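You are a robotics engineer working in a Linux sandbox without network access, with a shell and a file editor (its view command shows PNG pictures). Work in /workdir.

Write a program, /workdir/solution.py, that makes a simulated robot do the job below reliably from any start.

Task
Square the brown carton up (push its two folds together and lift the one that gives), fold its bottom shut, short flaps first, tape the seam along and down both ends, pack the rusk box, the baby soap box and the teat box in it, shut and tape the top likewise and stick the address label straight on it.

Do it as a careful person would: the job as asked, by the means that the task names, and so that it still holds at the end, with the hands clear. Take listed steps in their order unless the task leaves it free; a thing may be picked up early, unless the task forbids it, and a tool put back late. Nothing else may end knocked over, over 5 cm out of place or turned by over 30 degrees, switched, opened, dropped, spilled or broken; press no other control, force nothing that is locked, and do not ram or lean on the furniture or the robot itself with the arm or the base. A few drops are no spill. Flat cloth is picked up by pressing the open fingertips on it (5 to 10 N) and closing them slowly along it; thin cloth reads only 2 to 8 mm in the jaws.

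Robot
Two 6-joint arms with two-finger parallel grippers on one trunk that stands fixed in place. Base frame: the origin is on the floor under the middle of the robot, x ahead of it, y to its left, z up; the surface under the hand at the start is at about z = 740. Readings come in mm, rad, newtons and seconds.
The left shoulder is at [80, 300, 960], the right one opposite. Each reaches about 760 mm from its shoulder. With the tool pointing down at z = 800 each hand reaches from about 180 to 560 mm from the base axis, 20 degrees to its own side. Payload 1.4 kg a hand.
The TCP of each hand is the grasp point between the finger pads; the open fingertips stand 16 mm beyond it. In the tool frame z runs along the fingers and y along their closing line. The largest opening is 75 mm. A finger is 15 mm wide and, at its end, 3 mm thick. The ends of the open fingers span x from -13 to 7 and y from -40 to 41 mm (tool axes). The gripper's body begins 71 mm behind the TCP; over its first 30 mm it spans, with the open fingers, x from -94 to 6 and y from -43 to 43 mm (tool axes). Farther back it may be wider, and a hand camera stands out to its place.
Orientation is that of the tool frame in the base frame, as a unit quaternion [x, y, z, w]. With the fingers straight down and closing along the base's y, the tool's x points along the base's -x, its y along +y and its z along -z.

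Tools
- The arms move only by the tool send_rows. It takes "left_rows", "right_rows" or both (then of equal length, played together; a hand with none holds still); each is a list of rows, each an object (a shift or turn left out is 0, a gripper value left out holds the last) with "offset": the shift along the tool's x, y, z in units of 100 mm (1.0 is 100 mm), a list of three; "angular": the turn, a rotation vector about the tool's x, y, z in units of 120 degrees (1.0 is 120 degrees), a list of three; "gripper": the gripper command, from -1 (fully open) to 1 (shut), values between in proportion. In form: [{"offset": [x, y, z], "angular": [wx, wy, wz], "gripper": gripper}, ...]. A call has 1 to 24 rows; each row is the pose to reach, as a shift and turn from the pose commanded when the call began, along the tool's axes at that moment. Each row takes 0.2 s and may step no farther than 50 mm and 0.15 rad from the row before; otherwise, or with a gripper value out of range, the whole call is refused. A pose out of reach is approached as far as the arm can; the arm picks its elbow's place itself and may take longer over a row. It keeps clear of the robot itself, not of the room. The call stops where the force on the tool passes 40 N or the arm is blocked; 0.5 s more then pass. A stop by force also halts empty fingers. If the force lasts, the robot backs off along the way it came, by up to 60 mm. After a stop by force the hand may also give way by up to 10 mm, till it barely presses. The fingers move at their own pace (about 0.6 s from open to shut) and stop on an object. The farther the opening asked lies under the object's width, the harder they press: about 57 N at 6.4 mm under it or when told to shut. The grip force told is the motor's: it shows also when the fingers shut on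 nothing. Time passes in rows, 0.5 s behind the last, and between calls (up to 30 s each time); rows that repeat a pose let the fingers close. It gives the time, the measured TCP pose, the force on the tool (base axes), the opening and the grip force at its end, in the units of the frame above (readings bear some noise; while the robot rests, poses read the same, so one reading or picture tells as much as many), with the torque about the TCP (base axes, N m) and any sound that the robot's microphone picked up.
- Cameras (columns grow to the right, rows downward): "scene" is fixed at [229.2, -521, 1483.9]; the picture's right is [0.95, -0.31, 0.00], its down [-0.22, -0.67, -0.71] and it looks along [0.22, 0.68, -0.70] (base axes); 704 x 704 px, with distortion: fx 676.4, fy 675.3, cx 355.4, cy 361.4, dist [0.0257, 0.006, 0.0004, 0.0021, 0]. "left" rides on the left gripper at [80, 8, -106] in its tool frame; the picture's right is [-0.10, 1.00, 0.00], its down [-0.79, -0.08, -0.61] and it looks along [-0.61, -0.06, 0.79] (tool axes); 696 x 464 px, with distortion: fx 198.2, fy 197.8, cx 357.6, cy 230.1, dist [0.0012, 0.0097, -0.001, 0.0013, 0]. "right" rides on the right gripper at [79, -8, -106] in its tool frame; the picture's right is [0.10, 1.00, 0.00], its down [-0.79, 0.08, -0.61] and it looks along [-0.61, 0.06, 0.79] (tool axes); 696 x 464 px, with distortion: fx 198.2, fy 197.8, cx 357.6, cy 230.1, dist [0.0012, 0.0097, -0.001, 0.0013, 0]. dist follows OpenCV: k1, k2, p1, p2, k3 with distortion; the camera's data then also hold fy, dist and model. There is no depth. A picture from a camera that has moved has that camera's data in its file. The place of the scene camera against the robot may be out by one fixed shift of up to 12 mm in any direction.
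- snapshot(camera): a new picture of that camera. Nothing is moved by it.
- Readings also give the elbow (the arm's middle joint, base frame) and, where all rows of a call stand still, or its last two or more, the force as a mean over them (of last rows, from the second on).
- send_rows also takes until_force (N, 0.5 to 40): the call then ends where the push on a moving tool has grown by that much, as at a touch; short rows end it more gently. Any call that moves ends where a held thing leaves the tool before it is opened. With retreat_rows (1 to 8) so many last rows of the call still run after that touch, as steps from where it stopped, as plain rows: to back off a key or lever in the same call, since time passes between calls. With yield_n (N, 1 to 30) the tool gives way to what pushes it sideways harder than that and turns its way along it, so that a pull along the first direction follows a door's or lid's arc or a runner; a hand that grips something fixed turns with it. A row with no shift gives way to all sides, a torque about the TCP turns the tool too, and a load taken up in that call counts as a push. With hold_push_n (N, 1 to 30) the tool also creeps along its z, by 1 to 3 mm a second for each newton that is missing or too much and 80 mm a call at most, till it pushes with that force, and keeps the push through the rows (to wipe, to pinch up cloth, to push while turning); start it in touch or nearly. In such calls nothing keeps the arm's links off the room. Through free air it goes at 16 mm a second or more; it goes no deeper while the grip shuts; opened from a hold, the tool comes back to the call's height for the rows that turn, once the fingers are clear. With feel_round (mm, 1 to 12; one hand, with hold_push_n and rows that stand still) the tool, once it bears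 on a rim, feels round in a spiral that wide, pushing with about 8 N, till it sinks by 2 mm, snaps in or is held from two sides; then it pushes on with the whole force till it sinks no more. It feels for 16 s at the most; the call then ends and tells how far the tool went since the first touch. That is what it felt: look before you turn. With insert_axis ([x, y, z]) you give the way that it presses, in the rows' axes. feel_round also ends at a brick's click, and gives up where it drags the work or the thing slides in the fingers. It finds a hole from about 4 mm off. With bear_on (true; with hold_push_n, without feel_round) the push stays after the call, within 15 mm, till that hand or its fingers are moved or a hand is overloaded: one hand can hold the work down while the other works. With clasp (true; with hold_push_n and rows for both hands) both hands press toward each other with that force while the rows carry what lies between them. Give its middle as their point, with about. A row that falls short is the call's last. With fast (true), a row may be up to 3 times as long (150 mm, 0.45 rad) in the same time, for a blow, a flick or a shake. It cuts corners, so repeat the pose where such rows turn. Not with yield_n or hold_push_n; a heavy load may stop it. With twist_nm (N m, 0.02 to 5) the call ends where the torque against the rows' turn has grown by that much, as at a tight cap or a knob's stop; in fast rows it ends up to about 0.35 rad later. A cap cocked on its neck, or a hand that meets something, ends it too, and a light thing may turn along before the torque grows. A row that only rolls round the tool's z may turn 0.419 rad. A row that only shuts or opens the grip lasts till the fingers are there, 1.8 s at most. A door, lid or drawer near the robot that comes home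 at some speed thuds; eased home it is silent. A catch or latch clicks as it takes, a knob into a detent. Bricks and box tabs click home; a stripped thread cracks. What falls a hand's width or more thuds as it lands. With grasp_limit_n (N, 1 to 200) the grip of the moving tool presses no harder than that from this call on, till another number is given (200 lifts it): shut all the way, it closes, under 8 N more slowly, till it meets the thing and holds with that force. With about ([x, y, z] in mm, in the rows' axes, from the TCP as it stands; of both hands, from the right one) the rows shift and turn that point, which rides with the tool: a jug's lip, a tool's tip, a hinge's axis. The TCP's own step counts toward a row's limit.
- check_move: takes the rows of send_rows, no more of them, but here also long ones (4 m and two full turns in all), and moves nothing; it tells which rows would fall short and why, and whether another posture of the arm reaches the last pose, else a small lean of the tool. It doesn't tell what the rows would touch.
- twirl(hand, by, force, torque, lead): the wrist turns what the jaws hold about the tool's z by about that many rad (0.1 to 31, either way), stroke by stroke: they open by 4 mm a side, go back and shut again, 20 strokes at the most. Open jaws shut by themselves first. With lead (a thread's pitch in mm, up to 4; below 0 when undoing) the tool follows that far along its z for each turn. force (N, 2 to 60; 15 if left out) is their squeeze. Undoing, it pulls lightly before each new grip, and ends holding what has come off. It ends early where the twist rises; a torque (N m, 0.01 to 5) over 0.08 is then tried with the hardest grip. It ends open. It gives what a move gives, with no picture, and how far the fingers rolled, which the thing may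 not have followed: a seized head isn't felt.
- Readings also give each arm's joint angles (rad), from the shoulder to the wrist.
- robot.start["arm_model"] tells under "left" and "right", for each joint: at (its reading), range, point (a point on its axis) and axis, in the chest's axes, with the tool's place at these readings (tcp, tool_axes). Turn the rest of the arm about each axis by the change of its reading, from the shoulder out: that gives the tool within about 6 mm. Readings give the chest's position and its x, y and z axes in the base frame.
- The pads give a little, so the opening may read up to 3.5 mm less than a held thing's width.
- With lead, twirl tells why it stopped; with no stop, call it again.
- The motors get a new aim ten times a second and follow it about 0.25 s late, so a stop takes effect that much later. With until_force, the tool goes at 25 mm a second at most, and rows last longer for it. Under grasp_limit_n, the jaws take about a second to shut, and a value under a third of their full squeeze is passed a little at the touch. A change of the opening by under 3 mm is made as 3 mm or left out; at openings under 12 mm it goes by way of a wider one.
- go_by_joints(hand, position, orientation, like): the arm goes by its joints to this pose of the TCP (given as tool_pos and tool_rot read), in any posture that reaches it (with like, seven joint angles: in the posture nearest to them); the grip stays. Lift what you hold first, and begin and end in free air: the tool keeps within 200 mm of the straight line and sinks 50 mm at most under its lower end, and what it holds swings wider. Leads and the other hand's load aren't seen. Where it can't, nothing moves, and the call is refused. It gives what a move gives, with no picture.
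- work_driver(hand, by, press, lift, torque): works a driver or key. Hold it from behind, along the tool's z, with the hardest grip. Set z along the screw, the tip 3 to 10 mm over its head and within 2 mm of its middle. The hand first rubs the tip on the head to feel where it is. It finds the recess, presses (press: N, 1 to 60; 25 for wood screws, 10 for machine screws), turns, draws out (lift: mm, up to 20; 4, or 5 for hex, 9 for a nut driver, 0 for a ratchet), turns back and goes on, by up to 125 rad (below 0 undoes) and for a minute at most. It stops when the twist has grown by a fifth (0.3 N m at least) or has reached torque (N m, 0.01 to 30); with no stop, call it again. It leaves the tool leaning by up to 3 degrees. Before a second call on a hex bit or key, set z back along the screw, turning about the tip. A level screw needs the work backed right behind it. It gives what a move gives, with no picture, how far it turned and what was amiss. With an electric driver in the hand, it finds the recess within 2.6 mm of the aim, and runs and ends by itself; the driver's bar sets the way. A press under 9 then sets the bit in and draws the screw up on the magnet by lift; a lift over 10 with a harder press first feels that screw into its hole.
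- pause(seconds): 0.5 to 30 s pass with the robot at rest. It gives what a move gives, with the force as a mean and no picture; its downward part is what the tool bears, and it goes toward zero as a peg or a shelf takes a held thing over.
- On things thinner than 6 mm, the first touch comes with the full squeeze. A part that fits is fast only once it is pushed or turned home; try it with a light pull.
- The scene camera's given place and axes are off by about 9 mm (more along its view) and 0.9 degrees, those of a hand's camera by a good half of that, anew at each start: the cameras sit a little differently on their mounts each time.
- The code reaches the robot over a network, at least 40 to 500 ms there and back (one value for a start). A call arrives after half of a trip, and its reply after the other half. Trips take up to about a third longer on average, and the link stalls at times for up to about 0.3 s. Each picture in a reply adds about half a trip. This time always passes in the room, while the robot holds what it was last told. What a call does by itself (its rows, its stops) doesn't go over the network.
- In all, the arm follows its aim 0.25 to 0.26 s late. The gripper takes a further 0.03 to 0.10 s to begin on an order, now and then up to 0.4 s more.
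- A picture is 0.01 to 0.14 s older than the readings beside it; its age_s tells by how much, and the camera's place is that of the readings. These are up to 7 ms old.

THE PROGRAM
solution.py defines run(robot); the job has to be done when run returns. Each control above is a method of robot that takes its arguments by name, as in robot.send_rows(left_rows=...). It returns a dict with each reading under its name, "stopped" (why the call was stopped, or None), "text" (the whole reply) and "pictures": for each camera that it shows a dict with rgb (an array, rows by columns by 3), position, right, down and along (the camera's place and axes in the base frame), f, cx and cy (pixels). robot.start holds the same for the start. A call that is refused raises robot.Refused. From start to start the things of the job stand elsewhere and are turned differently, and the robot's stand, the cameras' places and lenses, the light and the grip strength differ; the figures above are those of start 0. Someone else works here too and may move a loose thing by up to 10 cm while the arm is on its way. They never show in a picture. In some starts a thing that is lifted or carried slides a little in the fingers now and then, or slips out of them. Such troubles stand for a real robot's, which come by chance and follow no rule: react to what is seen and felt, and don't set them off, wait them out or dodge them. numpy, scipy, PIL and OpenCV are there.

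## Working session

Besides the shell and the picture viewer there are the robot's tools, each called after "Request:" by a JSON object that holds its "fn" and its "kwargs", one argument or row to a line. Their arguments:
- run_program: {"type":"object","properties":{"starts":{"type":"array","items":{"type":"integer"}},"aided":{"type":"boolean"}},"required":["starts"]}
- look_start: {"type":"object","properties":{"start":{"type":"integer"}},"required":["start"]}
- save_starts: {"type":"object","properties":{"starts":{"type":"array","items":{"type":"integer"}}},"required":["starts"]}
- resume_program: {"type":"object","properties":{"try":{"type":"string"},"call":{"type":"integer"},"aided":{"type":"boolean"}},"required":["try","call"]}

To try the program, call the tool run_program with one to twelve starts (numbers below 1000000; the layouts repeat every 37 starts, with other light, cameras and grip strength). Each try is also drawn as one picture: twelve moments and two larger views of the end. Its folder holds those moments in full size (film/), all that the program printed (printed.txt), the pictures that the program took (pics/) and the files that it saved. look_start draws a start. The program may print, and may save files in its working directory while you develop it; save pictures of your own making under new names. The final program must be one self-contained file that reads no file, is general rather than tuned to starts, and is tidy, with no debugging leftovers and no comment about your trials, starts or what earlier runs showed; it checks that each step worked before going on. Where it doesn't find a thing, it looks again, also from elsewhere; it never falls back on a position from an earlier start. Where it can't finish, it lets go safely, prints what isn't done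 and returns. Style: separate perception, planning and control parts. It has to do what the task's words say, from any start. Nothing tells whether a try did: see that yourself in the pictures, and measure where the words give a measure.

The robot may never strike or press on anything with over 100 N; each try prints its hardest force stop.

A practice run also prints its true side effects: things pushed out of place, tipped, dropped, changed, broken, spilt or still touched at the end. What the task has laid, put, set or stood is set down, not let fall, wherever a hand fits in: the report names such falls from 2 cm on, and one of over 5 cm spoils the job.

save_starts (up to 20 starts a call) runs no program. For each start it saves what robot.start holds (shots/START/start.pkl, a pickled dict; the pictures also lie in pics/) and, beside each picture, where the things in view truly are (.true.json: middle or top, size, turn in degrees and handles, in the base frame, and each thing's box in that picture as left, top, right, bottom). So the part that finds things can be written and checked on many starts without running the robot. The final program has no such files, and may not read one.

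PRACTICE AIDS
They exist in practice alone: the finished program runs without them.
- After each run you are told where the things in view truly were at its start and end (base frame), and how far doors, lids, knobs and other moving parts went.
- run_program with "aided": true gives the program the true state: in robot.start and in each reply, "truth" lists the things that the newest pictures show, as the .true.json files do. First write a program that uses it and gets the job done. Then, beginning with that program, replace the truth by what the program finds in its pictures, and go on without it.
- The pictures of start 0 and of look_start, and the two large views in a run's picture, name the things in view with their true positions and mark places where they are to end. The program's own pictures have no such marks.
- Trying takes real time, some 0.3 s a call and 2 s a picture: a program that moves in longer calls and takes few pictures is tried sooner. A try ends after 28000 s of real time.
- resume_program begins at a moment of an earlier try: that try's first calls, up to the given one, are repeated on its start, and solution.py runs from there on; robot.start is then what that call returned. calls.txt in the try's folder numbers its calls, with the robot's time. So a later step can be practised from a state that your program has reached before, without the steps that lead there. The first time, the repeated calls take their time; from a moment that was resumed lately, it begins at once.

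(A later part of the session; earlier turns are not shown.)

View /workdir/m153.png

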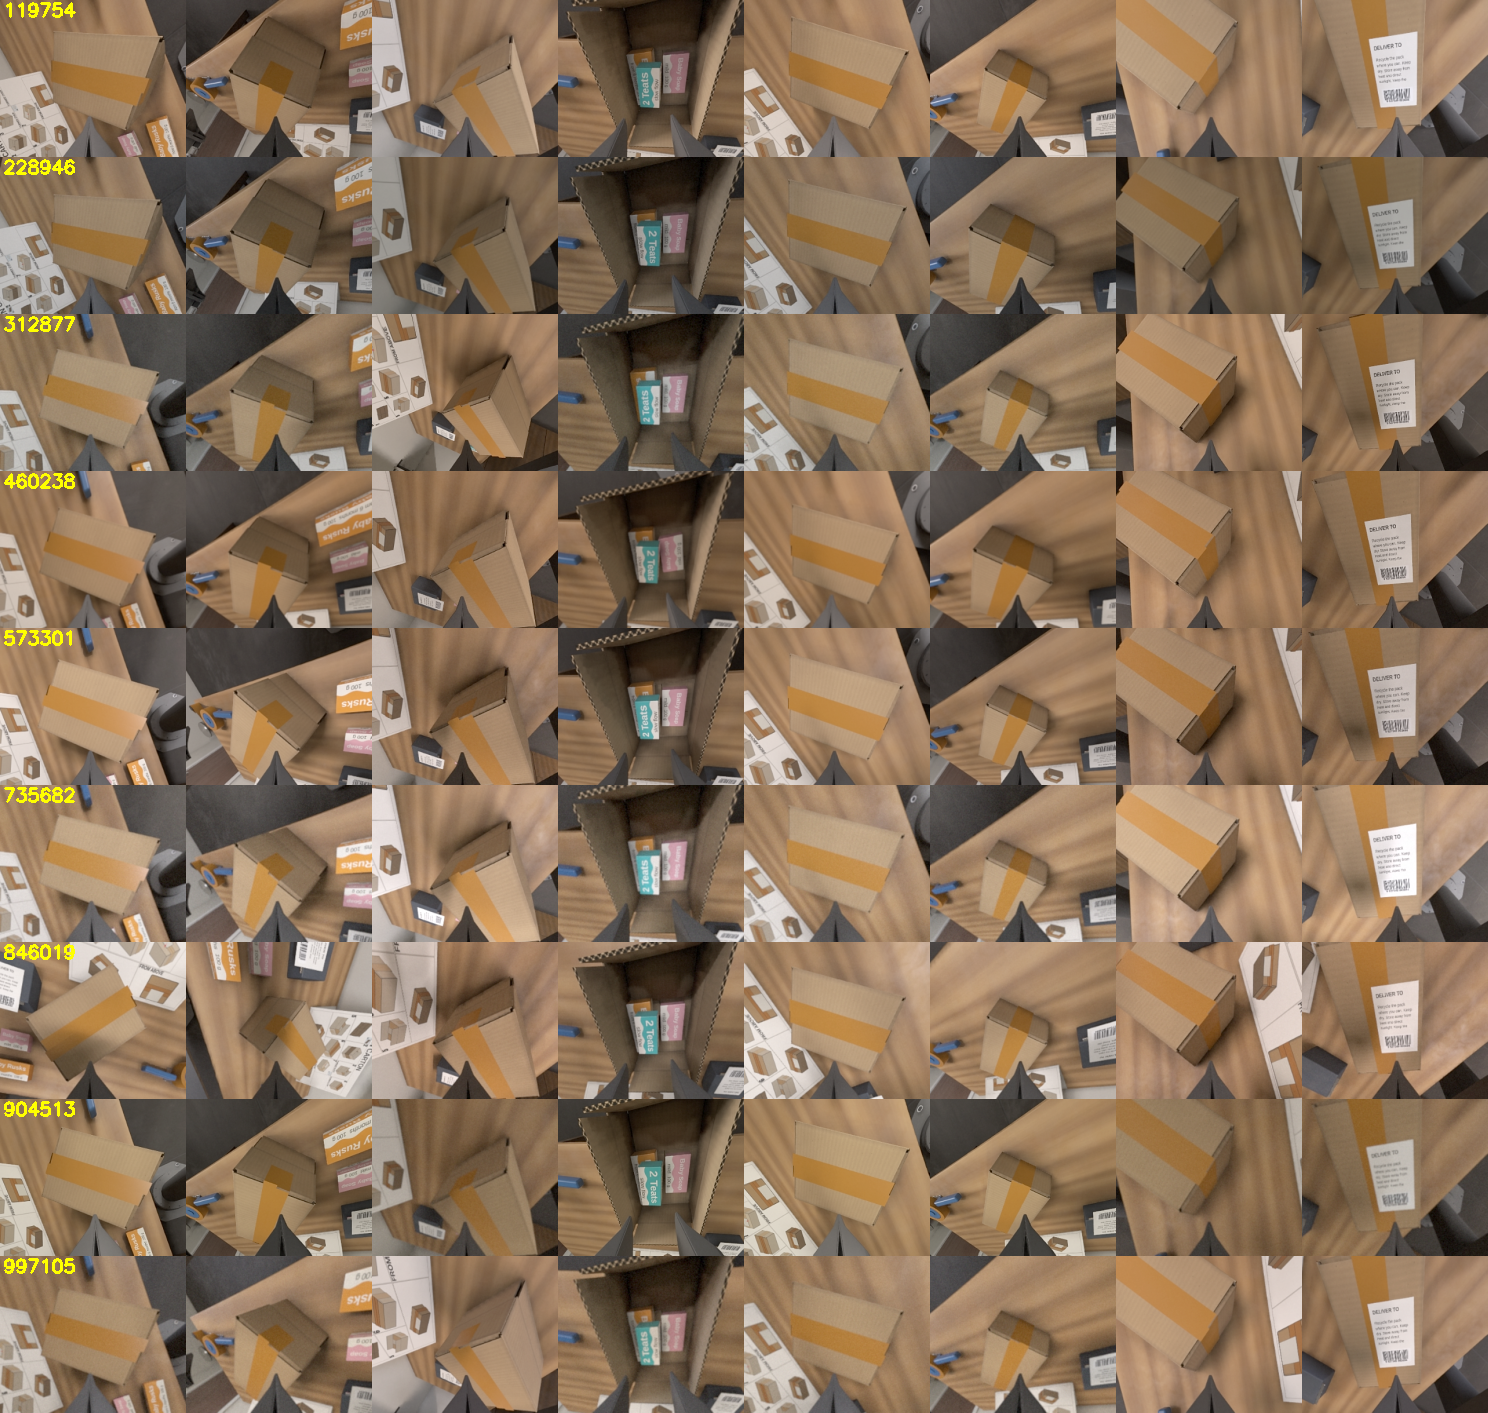

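```bash
cd /workdir && cmp solution.py dev/final_v8.py && echo same && wc -l solution.py src/*.py && ls runs | tail -12
```

```text
same
  2338 solution.py
   150 src/a_geometry.py
   157 src/b_arm.py
   238 src/c_room.py
   189 src/d_control.py
   479 src/e_vision.py
   284 src/f_poses.py
   168 src/f_zlayout.py
   675 src/g_job.py
    26 src/h_run.py
  4704 total
149_start965348
150_start324561
153_start119754
153_start228946
153_start312877
153_start460238
153_start573301
153_start657120
153_start735682
153_start846019
153_start904513
153_start997105
```

```bash
cd /workdir && grep -n "^def \|^class " solution.py | head -300
```

```text
22:class Trouble(Exception):
32:def unit(v):
37:def sind(deg):
41:def cosd(deg):
45:def wrap(deg, period=360):
49:def heading(v):
53:def toward(deg):
57:def rot(axis, deg):
61:def rotvec(R):
65:def frame(z, x):
72:def pose(p, R=np.eye(3)):
78:def inv(T):
82:def app(T, p):
86:def moved(T, shift):
90:def raised(T, height):
94:def backed(T, length):
98:def nudged(T, change):
103:def change_from(A, B):
107:def between(A, B, f):
112:def gap(A, B):
117:def near(A, B, length, turn):
121:def put(point, R, at=FINGERTIP):
126:def tip_of(T):
130:def down(yaw=0.0):
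135:def aimed(tilt, yaw, roll=0.0):
141:def middle_of(points):
145:def rectangle(middle, length, width):
149:def circle(middle, radius):
167:def arm_base(hand):
171:def joints(hand, T):
191:def chain(hand, q):
214:def tool_pose(hand, q):
218:def leeway(hand, T):
224:def is_easy(hand, T):
229:def tipped_outward(hand, T):
235:def eased(hand, T):
240:def jacobian(hand, q, point):
246:def wind_up(hand, q, loads):
251:class Calibration:
287:def hand_balls(opening):
298:def arm_balls(hand, q, tool_balls):
323:def load_balls(name, grip):
336:def block(T, size):
348:def flap_frame(C, side, deg, end=1):
356:def lying_pose(F, deg):
361:def shadow(T):
366:class Carton:
420:class Room:
458:class Obstacles:
474:class Clearance:
488:def margin(hand, poses, blocks, load=(), opening=20):
498:def distance(one, blocks):
507:def stride(hand, A, B):
511:def plan_path(clearance, start, goal, tries=500):
543:def shortened(path, free):
557:def in_steps(ways, step, turn):
568:class Arms:
742:class View:
790:def in_sight(eye, points, blocks, balls):
809:def edges_of(blocks):
814:def pieces_of(lines, counts):
822:def fit_round(view, shape, screens, root, state, scatter):
859:def fit(view, shape, screens, doubt, scatter):
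869:def grain(image):
877:def tinted(tone, tint, brightness):
883:def likely_places(view, top, outline, tint, screens, span, turns, cell=3.0):
919:def tape_probes(line, normal):
924:def tape_cover(view, C, line, normal, screens=()):
939:def rigid_shape(name, T):
953:def carton_shape(carton):
993:class Eyes:
1223:def carton_pose(place, yaw, on_flaps):
1228:def footing(carton):
1233:def pad_touches(hand, T, point):
1244:def fold_stop(F, off, height, lean=28):
1249:def wall_nudge(F, deg, off, height=0):
1254:def fold_lift(F, deg, off=0, height=0):
1260:def fold_load(F, deg):
1265:def facing(C):
1269:def flap_pinch(C, side, deg, slant, along, out, turn):
1275:def roof_pinch(C):
1280:def tipped(C, deg):
1286:def roof_hook(C, deg):
1291:def aloft(C, height):
1296:def way_onto_top(start, end):
1300:def near_short_pinch(C, deg):
1304:def far_short_pinch(C, deg):
1308:def long_pinch(C, side, deg):
1315:def flap_push(C, side, deg, lean, along):
1330:def near_short_push(C, deg):
1334:def fork_push(C, side, deg, R, along):
1340:def near_short_fork(C, deg):
1344:def far_short_fork(C, deg):
1348:def flap_load(C, side, deg, T):
1354:def far_long_press(C, deg, height=0):
1359:def seam_hold(C, deg=90):
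1365:def side_hold(C, height=0):
1370:def wall_touch(point, normal, lean, slant):
1383:def wall_touches(C, normal):
1389:def tumbled(spot, height, deg):
1394:def tumbling(spot, stages):
1399:def way_onto_wall(spot, C, lift):
1406:def way_upright(spot, C):
1411:def settled(C, quarters):
1420:def berth(name):
1425:def stowing_way(name):
1433:def box_grip(size, turn=0, pitch=0, roll=0):
1442:def label_pinch(L):
1447:def peeling_way(L):
1451:def label_hold(S, height):
1456:def label_dab(S, x, height=0):
1469:def gun_at(C, roller, nose):
1475:def seam_path(s):
1484:def seam_nose(s):
1488:def seam_pressure(s):
1504:def best_on_grid(middle, margins, enough, shifts, turns):
1523:def best_place(handiest, margins, enough=12, turns=range(-45, 46, 5)):
1528:def best_touch(hand, touches, way, blocks, enough=np.inf):
1533:def bulk(C):
1538:def shut_block(C):
1542:def opening_space(F):
1547:class Layout:
1673:class Job:
2313:def steps_of(job):
2330:def run(robot):
```

```bash
cd /workdir && sed -n 1,740p solution.py
```

```text
"""Sets up, packs, tapes and labels a carton with two arms.

The parts, in order: geometry, arm model, room model and path planning,
control, perception, planning of the hands' poses and of the places of work,
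the steps of the job.  Lengths are in mm, forces in N and angles in degrees,
but joint angles in rad.  Poses are 4 x 4 matrices.
"""
import copy
import re
from contextlib import suppress
from functools import partial
from itertools import product
from types import SimpleNamespace

import cv2
import numpy as np
from scipy.ndimage import maximum_filter
from scipy.spatial.distance import cdist
from scipy.spatial.transform import Rotation


class Trouble(Exception):
    """A step could not be done or did not have its effect."""


# ---------------------------------------------------------------- geometry

X, Y, Z = np.eye(3)
FINGERTIP = np.array([0.0, 0.0, 16.0])


def unit(v):
    v = np.asarray(v, float)
    return v / np.linalg.norm(v, axis=-1, keepdims=True)


def sind(deg):
    return np.sin(np.radians(deg))


def cosd(deg):
    return np.cos(np.radians(deg))


def wrap(deg, period=360):
    return (deg + period / 2) % period - period / 2


def heading(v):
    return np.degrees(np.arctan2(v[1], v[0]))


def toward(deg):
    return np.array([cosd(deg), sind(deg), 0.0])


def rot(axis, deg):
    return Rotation.from_rotvec(unit(axis) * np.radians(deg)).as_matrix()


def rotvec(R):
    return Rotation.from_matrix(R).as_rotvec()


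def frame(z, x):
    """The rotation with this z axis and its x axis as near to x as can be."""
    z = unit(z)
    x = unit(np.asarray(x, float) - np.dot(x, z) * z)
    return np.column_stack([x, np.cross(z, x), z])


def pose(p, R=np.eye(3)):
    T = np.eye(4)
    T[:3, :3], T[:3, 3] = R, p
    return T


def inv(T):
    return pose(-T[:3, :3].T @ T[:3, 3], T[:3, :3].T)


def app(T, p):
    return np.asarray(p, float) @ T[:3, :3].T + T[:3, 3]


def moved(T, shift):
    return pose(shift) @ T


def raised(T, height):
    return moved(T, Z * height)


def backed(T, length):
    return T @ pose(-Z * length)


def nudged(T, change):
    """The pose, shifted by three numbers and turned in its place by three more, a rotation vector."""
    return pose(T[:3, 3] + change[:3], Rotation.from_rotvec(np.radians(change[3:6])).as_matrix() @ T[:3, :3])


def change_from(A, B):
    return np.r_[B[:3, 3] - A[:3, 3], np.degrees(rotvec(B[:3, :3] @ A[:3, :3].T))]


def between(A, B, f):
    turn = Rotation.from_rotvec(rotvec(A[:3, :3].T @ B[:3, :3]) * f).as_matrix()
    return pose(A[:3, 3] + f * (B[:3, 3] - A[:3, 3]), A[:3, :3] @ turn)


def gap(A, B):
    """How far two poses lie apart, in mm and rad."""
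    return np.linalg.norm(A[:3, 3] - B[:3, 3]), np.linalg.norm(rotvec(A[:3, :3].T @ B[:3, :3]))


def near(A, B, length, turn):
    return max(np.divide(gap(A, B), (length, turn))) < 1


def put(point, R, at=FINGERTIP):
    """The tool pose with rotation R that brings the tool's point 'at' to 'point'."""
    return pose(np.asarray(point, float) - R @ np.asarray(at, float), R)


def tip_of(T):
    return app(T, FINGERTIP)


def down(yaw=0.0):
    """Fingers straight down, the hand camera on the side opposite to yaw."""
    return frame(-Z, -toward(yaw))


def aimed(tilt, yaw, roll=0.0):
    """Fingers tilted from straight down toward yaw, then rolled about themselves."""
    z = -Z * cosd(tilt) + toward(yaw) * sind(tilt)
    return rot(z, roll) @ frame(z, -toward(yaw) * cosd(tilt) - Z * sind(tilt))


def middle_of(points):
    return (points.min(0) + points.max(0)) / 2


def rectangle(middle, length, width):
    return np.array([(-1, -1, 0), (1, -1, 0), (1, 1, 0), (-1, 1, 0)]) * (length / 2, width / 2, 0) + middle


def circle(middle, radius):
    return np.array([toward(deg) for deg in range(0, 360, 15)]) * radius + middle


# --------------------------------------------------------------- arm model

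HANDS = LEFT, RIGHT = "left", "right"
SIDE = {LEFT: 1, RIGHT: -1}
OTHER = {LEFT: RIGHT, RIGHT: LEFT}
UPPER_ARM, FOREARM, WRIST, HAND, HAND_OFFSET, SHOULDER_OFFSET = 264.0, 252.2, 74.0, 166.3, 44.0, 20.0
ELBOW_BEND = 0.2404
JOINT_LOW = np.array([-2.583, -1.536, ELBOW_BEND, -1.536, 0.035, -2.059])
JOINT_HIGH = np.array([3.019, 2.059, 3.054, 1.536, 3.107, 2.059])
EASY_LOW = np.array([-1.6, -0.25, 0.68, -1.36, 0.21, -1.88])      # free of the limits and of the robot's own body
EASY_HIGH = np.array([1.25, 1.88, 2.4, 1.36, 2.93, 1.88])
JOINT_STIFFNESS = np.array([300, 300, 300, 14, 14.5, 12.0])     # N m per rad


def arm_base(hand):
    return np.array([60.0, 300.0 * SIDE[hand], 960.0])


def joints(hand, T):
    """Joint angles for a tool pose; beyond the reach the elbow reads under its limit."""
    side, x, z = SIDE[hand], T[:3, 0], T[:3, 2]
    wrist = T[:3, 3] - HAND * z - HAND_OFFSET * x - arm_base(hand)
    azimuth = np.arctan2(wrist[1], wrist[0])
    out = np.array([np.cos(azimuth), np.sin(azimuth), 0.0])
    across = np.array([-out[1], out[0], 0.0])
    pitch = (np.arctan2(z @ out, z[2]) + 1.07) % (2 * np.pi) - 1.07
    link = np.sin(pitch) * out + np.cos(pitch) * Z
    span = wrist - WRIST * link - SHOULDER_OFFSET * out
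    length = np.linalg.norm(span)
    elbow = np.arccos(np.clip((length ** 2 - UPPER_ARM ** 2 - FOREARM ** 2) / (2 * UPPER_ARM * FOREARM), -1, 1))
    shoulder = np.arctan2(span @ out, span[2]) - np.arctan2(FOREARM * np.sin(elbow), UPPER_ARM + FOREARM * np.cos(elbow))
    elbow += ELBOW_BEND - max(0.0, length - UPPER_ARM - FOREARM) / 100
    x0 = np.cross(across, link)
    roll = np.arctan2(x @ np.cross(z, x0), x @ x0)
    return np.array([-side * azimuth, shoulder, elbow, pitch - shoulder - elbow,
                     np.pi / 2 + side * np.arcsin(np.clip(z @ across, -1, 1)), -side * roll])


def chain(hand, q):
    """Tool poses, joint axes and points on these axes for rows of joint angles."""
    q, side = np.asarray(q, float)[..., None], SIDE[hand]
    azimuth, yaw, roll = -side * q[..., 0, :], side * (q[..., 4, :] - np.pi / 2), -side * q[..., 5, :]
    out = np.cos(azimuth) * X + np.sin(azimuth) * Y
    across = np.cos(azimuth) * Y - np.sin(azimuth) * X
    upper, fore, link = (np.sin(a) * out + np.cos(a) * Z for a in (
        q[..., 1, :], q[..., 1, :] + q[..., 2, :] - ELBOW_BEND, q[..., 1:4, :].sum(-2)))
    base = arm_base(hand) + 0 * out
    shoulder = base + SHOULDER_OFFSET * out
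    elbow = shoulder + UPPER_ARM * upper
    wrist = elbow + FOREARM * fore
    hub = wrist + WRIST * link
    z = np.cos(yaw) * link + np.sin(yaw) * across
    x0 = np.cross(across, link)
    x = np.cos(roll) * x0 + np.sin(roll) * np.cross(z, x0)
    T = np.zeros(out.shape[:-1] + (4, 4))
    T[..., :3, :] = np.stack([x, np.cross(z, x), z, hub + HAND * z + HAND_OFFSET * x], -1)
    T[..., 3, 3] = 1
    axes = np.stack([0 * out - side * Z, across, across, across, -side * x0, -side * z], -2)
    return T, axes, np.stack([base, shoulder, elbow, wrist, hub, hub], -2)


def tool_pose(hand, q):
    return chain(hand, q)[0]


def leeway(hand, T):
    """The least room (rad) that a joint has left in this pose; below 0 it is out of reach."""
    q = joints(hand, T)
    return min((q - JOINT_LOW).min(), (JOINT_HIGH - q).min())


def is_easy(hand, T):
    q = joints(hand, T)
    return ((EASY_LOW < q) & (q < EASY_HIGH)).all()


def tipped_outward(hand, T):
    """The pose with the fingers tipped ever farther away from the shoulder."""
    across = np.cross(T[:3, 3] - arm_base(hand), Z)
    return (pose(T[:3, 3], rot(across, deg) @ T[:3, :3]) for deg in range(0, 45, 2))


def eased(hand, T):
    """The pose, tipped outward as far as the arm's reach asks."""
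    return next((E for E in tipped_outward(hand, T) if leeway(hand, E) > 0.15), T)


def jacobian(hand, q, point):
    """Metres that a point of the tool moves for each rad of each joint (6 x 3)."""
    _, axes, points = chain(hand, q)
    return np.cross(axes, np.asarray(point, float) - points) / 1000


def wind_up(hand, q, loads):
    """How far the joints' aims must lie beyond q for the tool to exert loads [(force, point)]."""
    return sum((jacobian(hand, q, p) @ np.asarray(f, float) for f, p in loads), np.zeros(6)) / JOINT_STIFFNESS


class Calibration:
    """How an arm truly differs from its readings: the joints' offsets, a shift of its base, a shift and turn of its camera."""

    SPREAD = np.array([0.5, 0.6, 0.8, 3.5, 2, 2, 2, 2, 2, 3.5, 3.5, 3.5, 0.35, 0.35, 0.35])

    def __init__(self, hand, errors=np.zeros(15)):
        self.hand, self.errors, self.offsets = hand, errors, np.radians(errors[:6])
        home = pose(arm_base(hand) + 220 * X, down())
        self.shift = errors[6:9] + (home - tool_pose(hand, joints(hand, home) + self.offsets))[:3, 3]

    def nudged(self, change):
        return Calibration(self.hand, self.errors + change)

    def true(self, reading):
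        return moved(tool_pose(self.hand, joints(self.hand, reading) + self.offsets), self.shift)

    def camera(self, reading, given):
        return self.true(reading) @ inv(reading) @ given @ nudged(np.eye(4), self.errors[9:])

    def command(self, T):
        """What to command for the true pose T; at a joint's limit only the fingertips' place is made good."""
        for T in tipped_outward(self.hand, T):
            q = joints(self.hand, moved(T, -self.shift)) - self.offsets
            if q[2] > ELBOW_BEND + 0.15:
                break
        for _ in range(8):
            command = tool_pose(self.hand, np.clip(q, JOINT_LOW + 0.02, JOINT_HIGH - 0.02))
            miss = tip_of(T) - tip_of(self.true(command))
            if np.linalg.norm(miss) < 0.2:
                break
            q = joints(self.hand, moved(command, miss))
        if np.linalg.norm(miss) > 8:
            raise Trouble(f"out of the {self.hand} arm's reach")
        return command


def hand_balls(opening):
    """The hand as rows of x, y, z and radius in the tool frame."""
    balls = []
    for z, thick, x0 in ((15, 1.5, -8), (5, 3.5, -13), (-10, 6.5, -20), (-25, 12, -33), (-40, 18, -52), (-55, 24, -78)):
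        for x in np.linspace(x0, 7, 2 if z > -20 else 4):
            balls += [(x, side * (opening / 2 + y), z, 0) for side in (-1, 1) for y in (0, thick)]
    balls += [(x, y, z, 0) for z in (-71, -101) for x in np.linspace(-94, 6, 5) for y in np.linspace(-50, 50, 5)]
    balls += [(-44, 0, z, 35) for z in (-120, -145, -170)] + [(x, 0, x / 6 - 125, 6) for x in (10, 35, 60)]
    return np.array(balls + [(84, 0, -112, 20)], float)


def arm_balls(hand, q, tool_balls):
    """Centres (rows of q x balls x 3) and radii of the balls that cover a hand and its arm."""
    T, axes, points = chain(hand, np.atleast_2d(q))
    wrist_motor = points[:, None, 4] + 53 * SIDE[hand] * axes[:, None, 4]
    elbow_housing = 0.85 * points[:, None, 2] + 0.15 * points[:, None, 3]
    centres = [tool_balls[:, :3] @ T[:, :3, :3].transpose(0, 2, 1) + T[:, None, :3, 3], wrist_motor, elbow_housing]
    radii = [tool_balls[:, 3], [36, 85]]
    for joint, radius, parts in ((1, 45, np.linspace(0.4, 1, 5)), (2, 40, np.linspace(0.3, 1, 6)), (3, 40, np.linspace(0, 1, 3))):
        a, b = points[:, None, joint], points[:, None, joint + 1]
        centres.append(a + (b - a) * parts[:, None])
        radii.append(np.full(len(parts), radius))
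    return np.concatenate(centres, 1), np.concatenate(radii)


# -------------------------------------------- room model and path planning

TABLE = 740.0
HALF_LENGTH, HALF_WIDTH, HALF_HEIGHT, CARD, FLAP = 110.0, 75.0, 50.5, 3.5, 76.0
SIDES = {"near short": -X, "far short": X, "near long": -Y, "far long": Y}
GOODS = {"rusk box": (125, 55, 40), "baby soap box": (85, 55, 32), "teat box": (90, 48, 40)}
THINGS = (*GOODS, "label", "gun", "carton")
SIZES = {**GOODS, "gun": (307, 125, 58), "label": (114, 76, 0.2), "stuck label": (114, 76, 0.2)}
FEEDER = (118, 120, 75)


def load_balls(name, grip):
    """A carried thing as rows of x, y, z and radius in the tool frame; grip is the hand's pose in the thing's frame."""
    if name == "label":
        balls = [(6, 0, -27, 45), (32, 0, -42, 40)]
    elif name == "gun":
        balls = [(x, -17, 0, 17) for x in np.linspace(-137, -20, 6)] + [(141.5, -50.5, z, 12) for z in (-14, 0, 14)]
        outline = [*circle((38, 11, 0), 52)[::2, :2], (38, 11), (130, -25), (90, -40)]
        balls += [(x, y, z, 0) for x, y in outline for z in (-27, 27)] + [(-40, -25, -27, 0), (-40, 15, -27, 0)]
    else:
        balls = np.array([(x, y, -1, 0) for x in (-1, 0, 1) for y in (-1, 1)]) * (*GOODS[name], 0) / 2
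    return np.array([(*app(inv(grip), ball[:3]), ball[3]) for ball in balls])


def block(T, size):
    return T, np.asarray(size, float) / 2


# The fixed parts of the workplace, in the frame of the label as it waits on its feeder.
FITTINGS = {"instructions": block(pose((194, -295, 57), rot(Y, 28)), (4, 500, 300)),
            "worktop": block(pose((-640, 590, 0)), (640, 600, 180)),
            "corner shelf": block(pose((100, 600, 225)), (360, 420, 50)),
            "shelves": block(pose((100, 0, 900)), (360, 1800, 600))}
TABLE_EDGE = -320


def flap_frame(C, side, deg, end=1):
    """A flap's frame: x along its hinge, y to its free edge, z out of its outer face."""
    n = SIDES[side]
    half, inset = (HALF_LENGTH, CARD) if n[0] else (HALF_WIDTH, 0)
    y, z = end * Z * cosd(deg) - n * sind(deg), n * cosd(deg) + end * Z * sind(deg)
    return C @ pose(n * (half + CARD / 2) + Z * end * (HALF_HEIGHT - inset), frame(z, np.cross(y, z)))


def lying_pose(F, deg):
    """The carton on its front wall, opened by deg; F lies under that wall's middle, with x toward the top."""
    return F @ pose((0, -HALF_WIDTH * cosd(deg), CARD + HALF_WIDTH * sind(deg)), frame(-X, -Y))


def shadow(T):
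    """The level frame on the table under a pose."""
    return pose((*T[:2, 3], TABLE), rot(Z, heading(T[:3, 0])))


class Carton:
    """The erected carton: x along its length, z out of the end that is being worked on."""

    def __init__(self, T, other_end_open, skew=0.0):
        self.pose = T
        self.skew = skew        # how far the short walls are turned clockwise from square
        self.flaps = dict.fromkeys(SIDES, 0.0)
        self.creased = {}       # the angles that bent flaps spring back to
        self.other_end_open, self.taped = other_end_open, False

    def bend(self, side, deg):
        self.flaps[side] = min(deg, 90)
        self.creased[side] = max(self.creased.get(side, 0), 0.52 * deg)

    def would_spring(self):
        return not self.taped and max(self.flaps["near long"], self.flaps["far long"]) > 50

    def let_spring(self):
        """Long flaps that nothing holds do not stay down."""
        self.flaps.update({side: min(self.flaps[side], 50) for side in ("near long", "far long")})

    def squared_about(self, side):
        """The pose of a square carton that shares this wall."""
        wall, turn = SIDES[side] * (HALF_LENGTH, HALF_WIDTH, 0), rot(Z, -self.skew)
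        return self.pose @ (pose(wall, turn) @ pose(-wall) if "short" in side else pose(turn @ wall - wall))
< truncated lines 391-431 >
...ton.pose = T
        else:
            self.things[name] = block(T, SIZES[name])
        if name == "label":
            self.things["feeder"] = block(T @ pose((26, 0, -38)), FEEDER)

    def furnish(self):
        self.things.update({part: (self.things["label"][0] @ at, half) for part, (at, half) in FITTINGS.items()})

    def lay_out(self, name, F):
        """Notes a thing as it lies before the work, at the frame F on the table."""
        if name == "carton":
            self.carton = Carton(lying_pose(F, 2), True, 88)
        else:
            self.place(name, raised(F, FEEDER[2] if name == "label" else SIZES[name][2] / 2))

    def take_out(self, name):
        if name == "carton":
            self.carton = None
        for part in (name, "feeder") if name == "label" else (name,):
            self.things.pop(part, None)

    def blocks(self, but=()):
        blocks = {**self.things, **(self.carton.blocks() if self.carton and "carton" not in but else {})}
        return {name: b for name, b in blocks.items() if name not in but}


class Obstacles:
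    """Tells for points how far they are from each of some blocks."""

    def __init__(self, blocks):
        frames = np.array([inv(T) for T, _ in blocks.values()], np.float32)
        self.axes = frames[:, :3, :3].reshape(-1, 3).T
        self.origins = frames[:, :3, 3].ravel()
        self.halves = np.array([half for _, half in blocks.values()], np.float32).ravel()

    def __call__(self, points):
        beyond = np.abs(points.astype(np.float32) @ self.axes + self.origins) - self.halves
        a, b, c = beyond[:, 0::3], beyond[:, 1::3], beyond[:, 2::3]
        inside = np.minimum(np.maximum(np.maximum(a, b), c), 0)
        return np.sqrt(np.maximum(a, 0) ** 2 + np.maximum(b, 0) ** 2 + np.maximum(c, 0) ** 2) + inside


class Clearance:
    """Distances of one arm, with what it holds, from each block and from the other arm."""

    def __init__(self, hand, tool_balls, blocks, other_arm):
        self.hand, self.tool_balls, self.obstacles, self.other_arm = hand, tool_balls, Obstacles(blocks), other_arm
        self.wanted = np.array([22] * len(blocks) + [40])       # the distances to keep in free air

    def __call__(self, q):
        centres, radii = arm_balls(self.hand, q, self.tool_balls)
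        flat = centres.reshape(-1, 3)
        to_arm = (cdist(flat, self.other_arm[0][0]) - self.other_arm[1]).min(1) - 10
        return (np.c_[self.obstacles(flat), to_arm].reshape(len(centres), len(radii), -1) - radii[:, None]).min(1)


def margin(hand, poses, blocks, load=(), opening=20):
    """The least room (mm) that these poses of a hand leave to the blocks and to the joints' limits."""
    centres, radii = arm_balls(hand, [joints(hand, T) for T in poses], np.array([*hand_balls(opening), *load]))
    room = Obstacles(blocks)(centres.reshape(-1, 3)).min(1).reshape(len(poses), -1) - radii
    return min(room.min(), 120 * min(leeway(hand, T) for T in poses))


LATTICE = np.mgrid[-1:1:9j, -1:1:9j, -1:1:7j].reshape(3, -1).T


def distance(one, blocks):
    """How far one block is from the nearest of the others."""
    return Obstacles(blocks)(app(one[0], LATTICE * one[1])).min()


JOINT_WEIGHT = np.array([450, 450, 380, 240, 180, 110.0])       # mm of motion per rad
RANDOM = np.random.default_rng(0)


def stride(hand, A, B):
    return np.linalg.norm((joints(hand, A) - joints(hand, B)) * JOINT_WEIGHT)


def plan_path(clearance, start, goal, tries=500):
    """Joint waypoints from start to goal that keep the wanted distance from everything, less near the ends."""
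    ends = np.array([start, goal])
    at_ends = clearance(ends) - 1.5

    def length(a, b):
        return np.linalg.norm((a - b) * JOINT_WEIGHT, axis=-1)

    def free(a, b):
        line = np.linspace(a, b, int(length(a, b) / 18) + 2)
        need = np.minimum(clearance.wanted, (at_ends[:, None] + 0.12 * length(line, ends[:, None])[..., None]).min(0))
        return all((clearance(line[i::4]) >= need[i::4]).all() for i in range(min(4, len(line))))

    if free(start, goal):
        return [start, goal]
    trees = [[[start]], [[goal]]]
    for i in range(tries):
        grown, met = trees[i % 2], trees[1 - i % 2]
        aim = start + (goal - start) * RANDOM.random() + RANDOM.normal(size=6) * (60 + i / 2) / JOINT_WEIGHT
        aim = np.clip(aim, np.minimum(ends.min(0), EASY_LOW - 0.1), np.maximum(ends.max(0), EASY_HIGH + 0.1))
        branch = min(grown, key=lambda path: length(path[-1], aim))
        step = branch[-1] + (aim - branch[-1]) * min(1, RANDOM.uniform(40, 200) / length(branch[-1], aim))
        if not free(branch[-1], step):
            continue
        grown.append(branch + [step])
        nearest = min(met, key=lambda path: length(path[-1], step))
        if free(step, nearest[-1]):
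            path = grown[-1] + nearest[::-1]
            return shortened(path[::-1] if i % 2 else path, free)
    raise Trouble(f"no free way for the {clearance.hand} arm")


def shortened(path, free):
    kept, i = [path[0]], 0
    while i < len(path) - 1:
        i = next(j for j in range(len(path) - 1, i, -1) if j == i + 1 or free(path[i], path[j]))
        kept.append(path[i])
    return kept


# ----------------------------------------------------------------- control

PARKED = {LEFT: pose((330, 330, 960), down(0)), RIGHT: pose((380, -380, 930), down(0))}
MOST_WIND_UP = np.array([7, 7, 5, 2.8, 2.8, 1.0]) / JOINT_STIFFNESS


def in_steps(ways, step, turn):
    """Cuts the hands' ways, each a list of poses from where it is, into equally many steps of at most this length and turn."""
    paths = {hand: [] for hand in ways}
    for i in range(1, max(map(len, ways.values()))):
        legs = {hand: (way[min(i, len(way)) - 1], way[min(i, len(way) - 1)]) for hand, way in ways.items()}
        count = 1 + int(max(max(np.divide(gap(*leg), (step, turn))) for leg in legs.values()))
        for hand, leg in legs.items():
            paths[hand] += [between(*leg, (k + 1) / count) for k in range(count)]
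    return paths


class Arms:
    """Moves both arms by poses in the base frame and keeps their readings."""

    def __init__(self, robot, room):
        self.robot, self.room = robot, room
        self.calibration = {hand: Calibration(hand) for hand in HANDS}
        self.reading, self.read, self.angles, self.opening, self.heard = {}, {}, {}, {}, []
        self.adrift = set()
        self.absorb(robot.start)
        self.command, self.aim = dict(self.reading), dict(self.read)
        self.bias = {hand: np.zeros(6) for hand in HANDS}
        self.held = {}

    def absorb(self, reply):
        for hand in HANDS:
            if hand + "_tool_pos" in reply:
                self.reading[hand] = pose(reply[hand + "_tool_pos"], Rotation.from_quat(reply[hand + "_tool_rot"]).as_matrix())
                self.read[hand] = self.calibration[hand].true(self.reading[hand])
                self.angles[hand], self.opening[hand] = reply[hand + "_joint angles"], reply[hand + "_width"]
        self.heard += [line for line in reply.get("text", "").split("\n") if line.startswith("heard")]
        return reply

    def call(self, control, **arguments):
        try:
            return self.absorb(getattr(self.robot, control)(**arguments))
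        except self.robot.Refused as refusal:
            raise Trouble(refusal) from None

    def recalibrate(self, hand, calibration):
        self.calibration[hand] = calibration
        self.read[hand], self.aim[hand] = calibration.true(self.reading[hand]), calibration.true(self.command[hand])

    def rows(self, hand, path, opening):
        rows = []
        for T in path:
            step = inv(self.command[hand]) @ T
            rows.append({"offset": (step[:3, 3] / 100).tolist(), "angular": (rotvec(step[:3, :3]) / np.radians(120)).tolist()})
            if opening is not None and hand not in self.held:
                rows[-1]["gripper"] = float(np.clip(1 - opening / 37.5, -1, 1))
        return rows

    def play(self, paths, jaws=None, **options):
        """Sends each hand through its poses, one row each, going on after a row that falls only slightly short."""
        ways = {hand: [self.command[hand], *map(self.calibration[hand].command, path)] for hand, path in paths.items()}
        commands = in_steps(ways, 49, 0.148)
        while any(commands.values()):
            rows = {hand + "_rows": self.rows(hand, path[:24], (jaws or {}).get(hand)) for hand, path in commands.items()}
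            reply = self.call("send_rows", **rows, **options)
            short = re.search(r"\w+ hand out of reach.*?row (\d+).*?short by ([\d.]+) mm and ([\d.]+) rad", reply["text"])
            if reply["stopped"] or short:
                self.adrift |= set(HANDS)
            if reply["stopped"] or short and (float(short[2]) > 3 or float(short[3]) > 0.06):
                self.command, self.aim = dict(self.reading), dict(self.read)
                raise Trouble(reply["stopped"] or short[0])
            done = int(short[1]) if short else 24
            for hand, path in commands.items():
                self.command[hand], commands[hand] = path[:done][-1], path[done:]
                self.aim[hand] = self.calibration[hand].true(self.command[hand]) if commands[hand] else paths[hand][-1]

    def regain(self, hand):
        """After a stop the commanded pose is known only roughly; an absolute move in free air makes it exact again."""
        if hand in self.adrift:
            T = self.command[hand]
            with suppress(Trouble):
                self.call("go_by_joints", hand=hand, position=T[:3, 3].tolist(), like=list(self.angles[hand]),
                          orientation=Rotation.from_matrix(T[:3, :3]).as_quat().tolist())
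                self.adrift.remove(hand)

    def lines(self, goals, step=25, turn=0.12, jaws=None, **options):
        """Straight moves of one hand or both through their lists of poses."""
        ways = {hand: [self.aim[hand]] + (way if isinstance(way, list) else [way]) for hand, way in goals.items()}
        self.play(in_steps(ways, step, turn), jaws, **options)

    def line(self, hand, way, jaws=None, **options):
        self.lines({hand: way}, jaws={hand: jaws}, **options)

    def grip(self, hand, opening, **options):
        self.play({hand: [self.aim[hand]]}, {hand: opening}, **options)

    def take_up(self, hand, name, grip):
        """Notes that a thing now goes with a hand; grip is the hand's pose in the thing's frame."""
        width = min(self.opening[hand], SIZES[name][1])
        self.held[hand] = SimpleNamespace(name=name, grip=grip, origin=self.room.things.pop(name)[0], width=width)

    def load(self, hand):
        return load_balls(self.held[hand].name, self.held[hand].grip) if hand in self.held else ()

    def clearance(self, hand, opening=0):
        other = OTHER[hand]
        balls = {h: np.array([*hand_balls(max(self.opening[h], opening * (h == hand))), *self.load(h)]) for h in HANDS}
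        return Clearance(hand, balls[hand], self.room.blocks(), arm_balls(other, joints(other, self.read[other]), balls[other]))

    def travel(self, hand, T, jaws=None, step=40, turn=0.14):
        """Takes a hand to a pose through free air, round whatever is in the way."""
        if leeway(hand, T) < 0:
            raise Trouble(f"out of the {hand} arm's reach")
        self.regain(hand)
        if near(self.aim[hand], T, 1, 0.01):
            return
        way = plan_path(self.clearance(hand, jaws or 0), joints(hand, self.aim[hand]), joints(hand, T))
        path = []
        for a, b in zip(way, way[1:]):
            probe = tool_pose(hand, np.linspace(a, b, 11))
            count = 1 + int(10 * max(max(np.divide(gap(A, B), (step, turn))) for A, B in zip(probe, probe[1:])))
            path += [*tool_pose(hand, np.linspace(a, b, count + 1)), tool_pose(hand, b)][1:]
        self.bias[hand] = np.zeros(6)
        self.play({hand: path[:-1]}, {hand: jaws})
        self.regain(hand)

    def park(self, hand):
        self.travel(hand, PARKED[hand], jaws=0)

    def withdraw(self, hand):
        """Takes a hand out of touch, along its fingers or upward, whichever leaves it more room."""
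        def room(end):
            return sum(min(margin(hand, [between(T, end, f)], self.room.blocks(), self.load(hand)), 20) for f in (0.3, 0.6, 1))

        T = self.read[hand]
        best = max((T, backed(T, 45), raised(T, 45), raised(backed(T, 30), 30)), key=room)
        self.line(hand, [T, T, best], jaws=max(self.opening[hand] + 12, 20) * (self.opening[hand] > 1), step=8)

    def leaning(self, hand, T, loads=()):
        """The aim that puts the soft arm at T while it exerts the loads."""
        q = joints(hand, T)
        if leeway(hand, T) < -0.1:
            raise Trouble(f"out of the {hand} arm's reach")
        return tool_pose(hand, q + np.clip(wind_up(hand, q, loads) + self.bias[hand], -MOST_WIND_UP, MOST_WIND_UP))

    def servo(self, hand, T, loads=(), along=None, within=4.0, tries=2, step=6, turn=0.06):
        """Moves to T under the expected loads and makes up for what the joints give way; tells the miss."""
        for _ in range(tries):
            self.lines({hand: self.leaning(hand, T, loads), **(along or {})}, step, turn)
            error = joints(hand, T) - joints(hand, self.read[hand])
            self.bias[hand] = np.clip(self.bias[hand] + 0.7 * error, -MOST_WIND_UP, MOST_WIND_UP)
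            miss = np.linalg.norm(tip_of(T) - tip_of(self.read[hand]))
            if miss < within:
                break
        return miss

    def settle(self, hand, T):
        """Moves to T in free air and makes up for the height that the joints' friction leaves it off."""
        self.line(hand, T, step=5)
        for _ in range(3):
            miss = T[2, 3] - self.read[hand][2, 3]
            if abs(miss) > 0.7:
                self.line(hand, raised(self.aim[hand], miss))

    def feel_down(self, hand, T, step=5):
        """Presses lightly on what is thought to lie under the tool at T; tells how much higher it is."""
        for depth in range(step, 16, step):
            self.line(hand, raised(T, -depth), step=5)
            found = tip_of(self.read[hand])[2] - tip_of(T)[2]
            if found + depth > 3.5:
                break
        return found

    def lift(self, hand, height):
        self.line(hand, eased(hand, raised(self.aim[hand], height)), step=15)

    def lower(self, hand, T):
        """Goes down to T, but no farther than till what the hand holds bears on something."""
        start = self.aim[hand]
        depth = start[2, 3] - T[2, 3]
        for height in [h for h in (40, 32, 24, 16, 8) if h < depth - 4] + [0]:
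            self.line(hand, between(T, start, height / depth), step=10)
            if self.read[hand][2, 3] > self.aim[hand][2, 3] + 5:
                break

    def picture(self, camera):
        return self.call("snapshot", camera=camera)["pictures"][camera]


# -------------------------------------------------------------- perception
```

```bash
cd /workdir && cat runs/153_start657120/printed.txt | tail -30; sed -n 215,250p runs/153_start657120/calls.txt | cut -c1-260
```

```text
Trying to turn the carton over: right hand out of reach, approached as far as the arm can: row 1 (row 1: the arm would meet the robot's body; short by 5.0 mm and 0.0 rad
Trying to turn the carton over: right hand out of reach, approached as far as the arm can: row 24 (row 24: the arm would meet the robot's body; short by 6.0 mm and 0.017 rad
Trying to turn the carton over: right hand out of reach, approached as far as the arm can: row 20 (row 20: the arm would meet the robot's body; short by 4.0 mm and 0.017 rad
Trying to turn the carton over: right hand out of reach, approached as far as the arm can: row 22 (row 22: the arm would meet the robot's body; short by 15.0 mm and 0.07 rad
Not done: turn the carton over, pack the rusk box, pack the baby soap box, pack the teat box, fold the top, tape the top, take the label, stick the label on, put the tape gun back
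215 420.4 s send_rows
216 421.4 s send_rows
217 423.1 s send_rows
218 423.2 s snapshot
219 427.9 s send_rows
220 428.0 s snapshot
221 431.5 s send_rows
222 437.1 s send_rows
223 438.2 s send_rows
224 438.3 s snapshot
225 440.9 s send_rows
226 441.0 s snapshot
227 443.1 s send_rows
228 447.0 s send_rows
229 447.1 s snapshot
230 453.0 s send_rows
231 455.1 s send_rows
232 455.2 s snapshot
233 456.7 s send_rows
234 457.9 s send_rows
235 459.1 s send_rows
236 459.8 s go_by_joints
237 465.5 s send_rows
238 466.3 s send_rows
239 467.1 s go_by_joints
240 467.8 s send_rows
241 472.6 s send_rows
242 472.6 s snapshot
243 478.1 s send_rows
244 480.7 s send_rows
245 480.8 s snapshot
246 483.7 s send_rows
247 483.8 s snapshot
248 492.4 s send_rows
249 492.5 s snapshot
250 495.1 s send_rows
```

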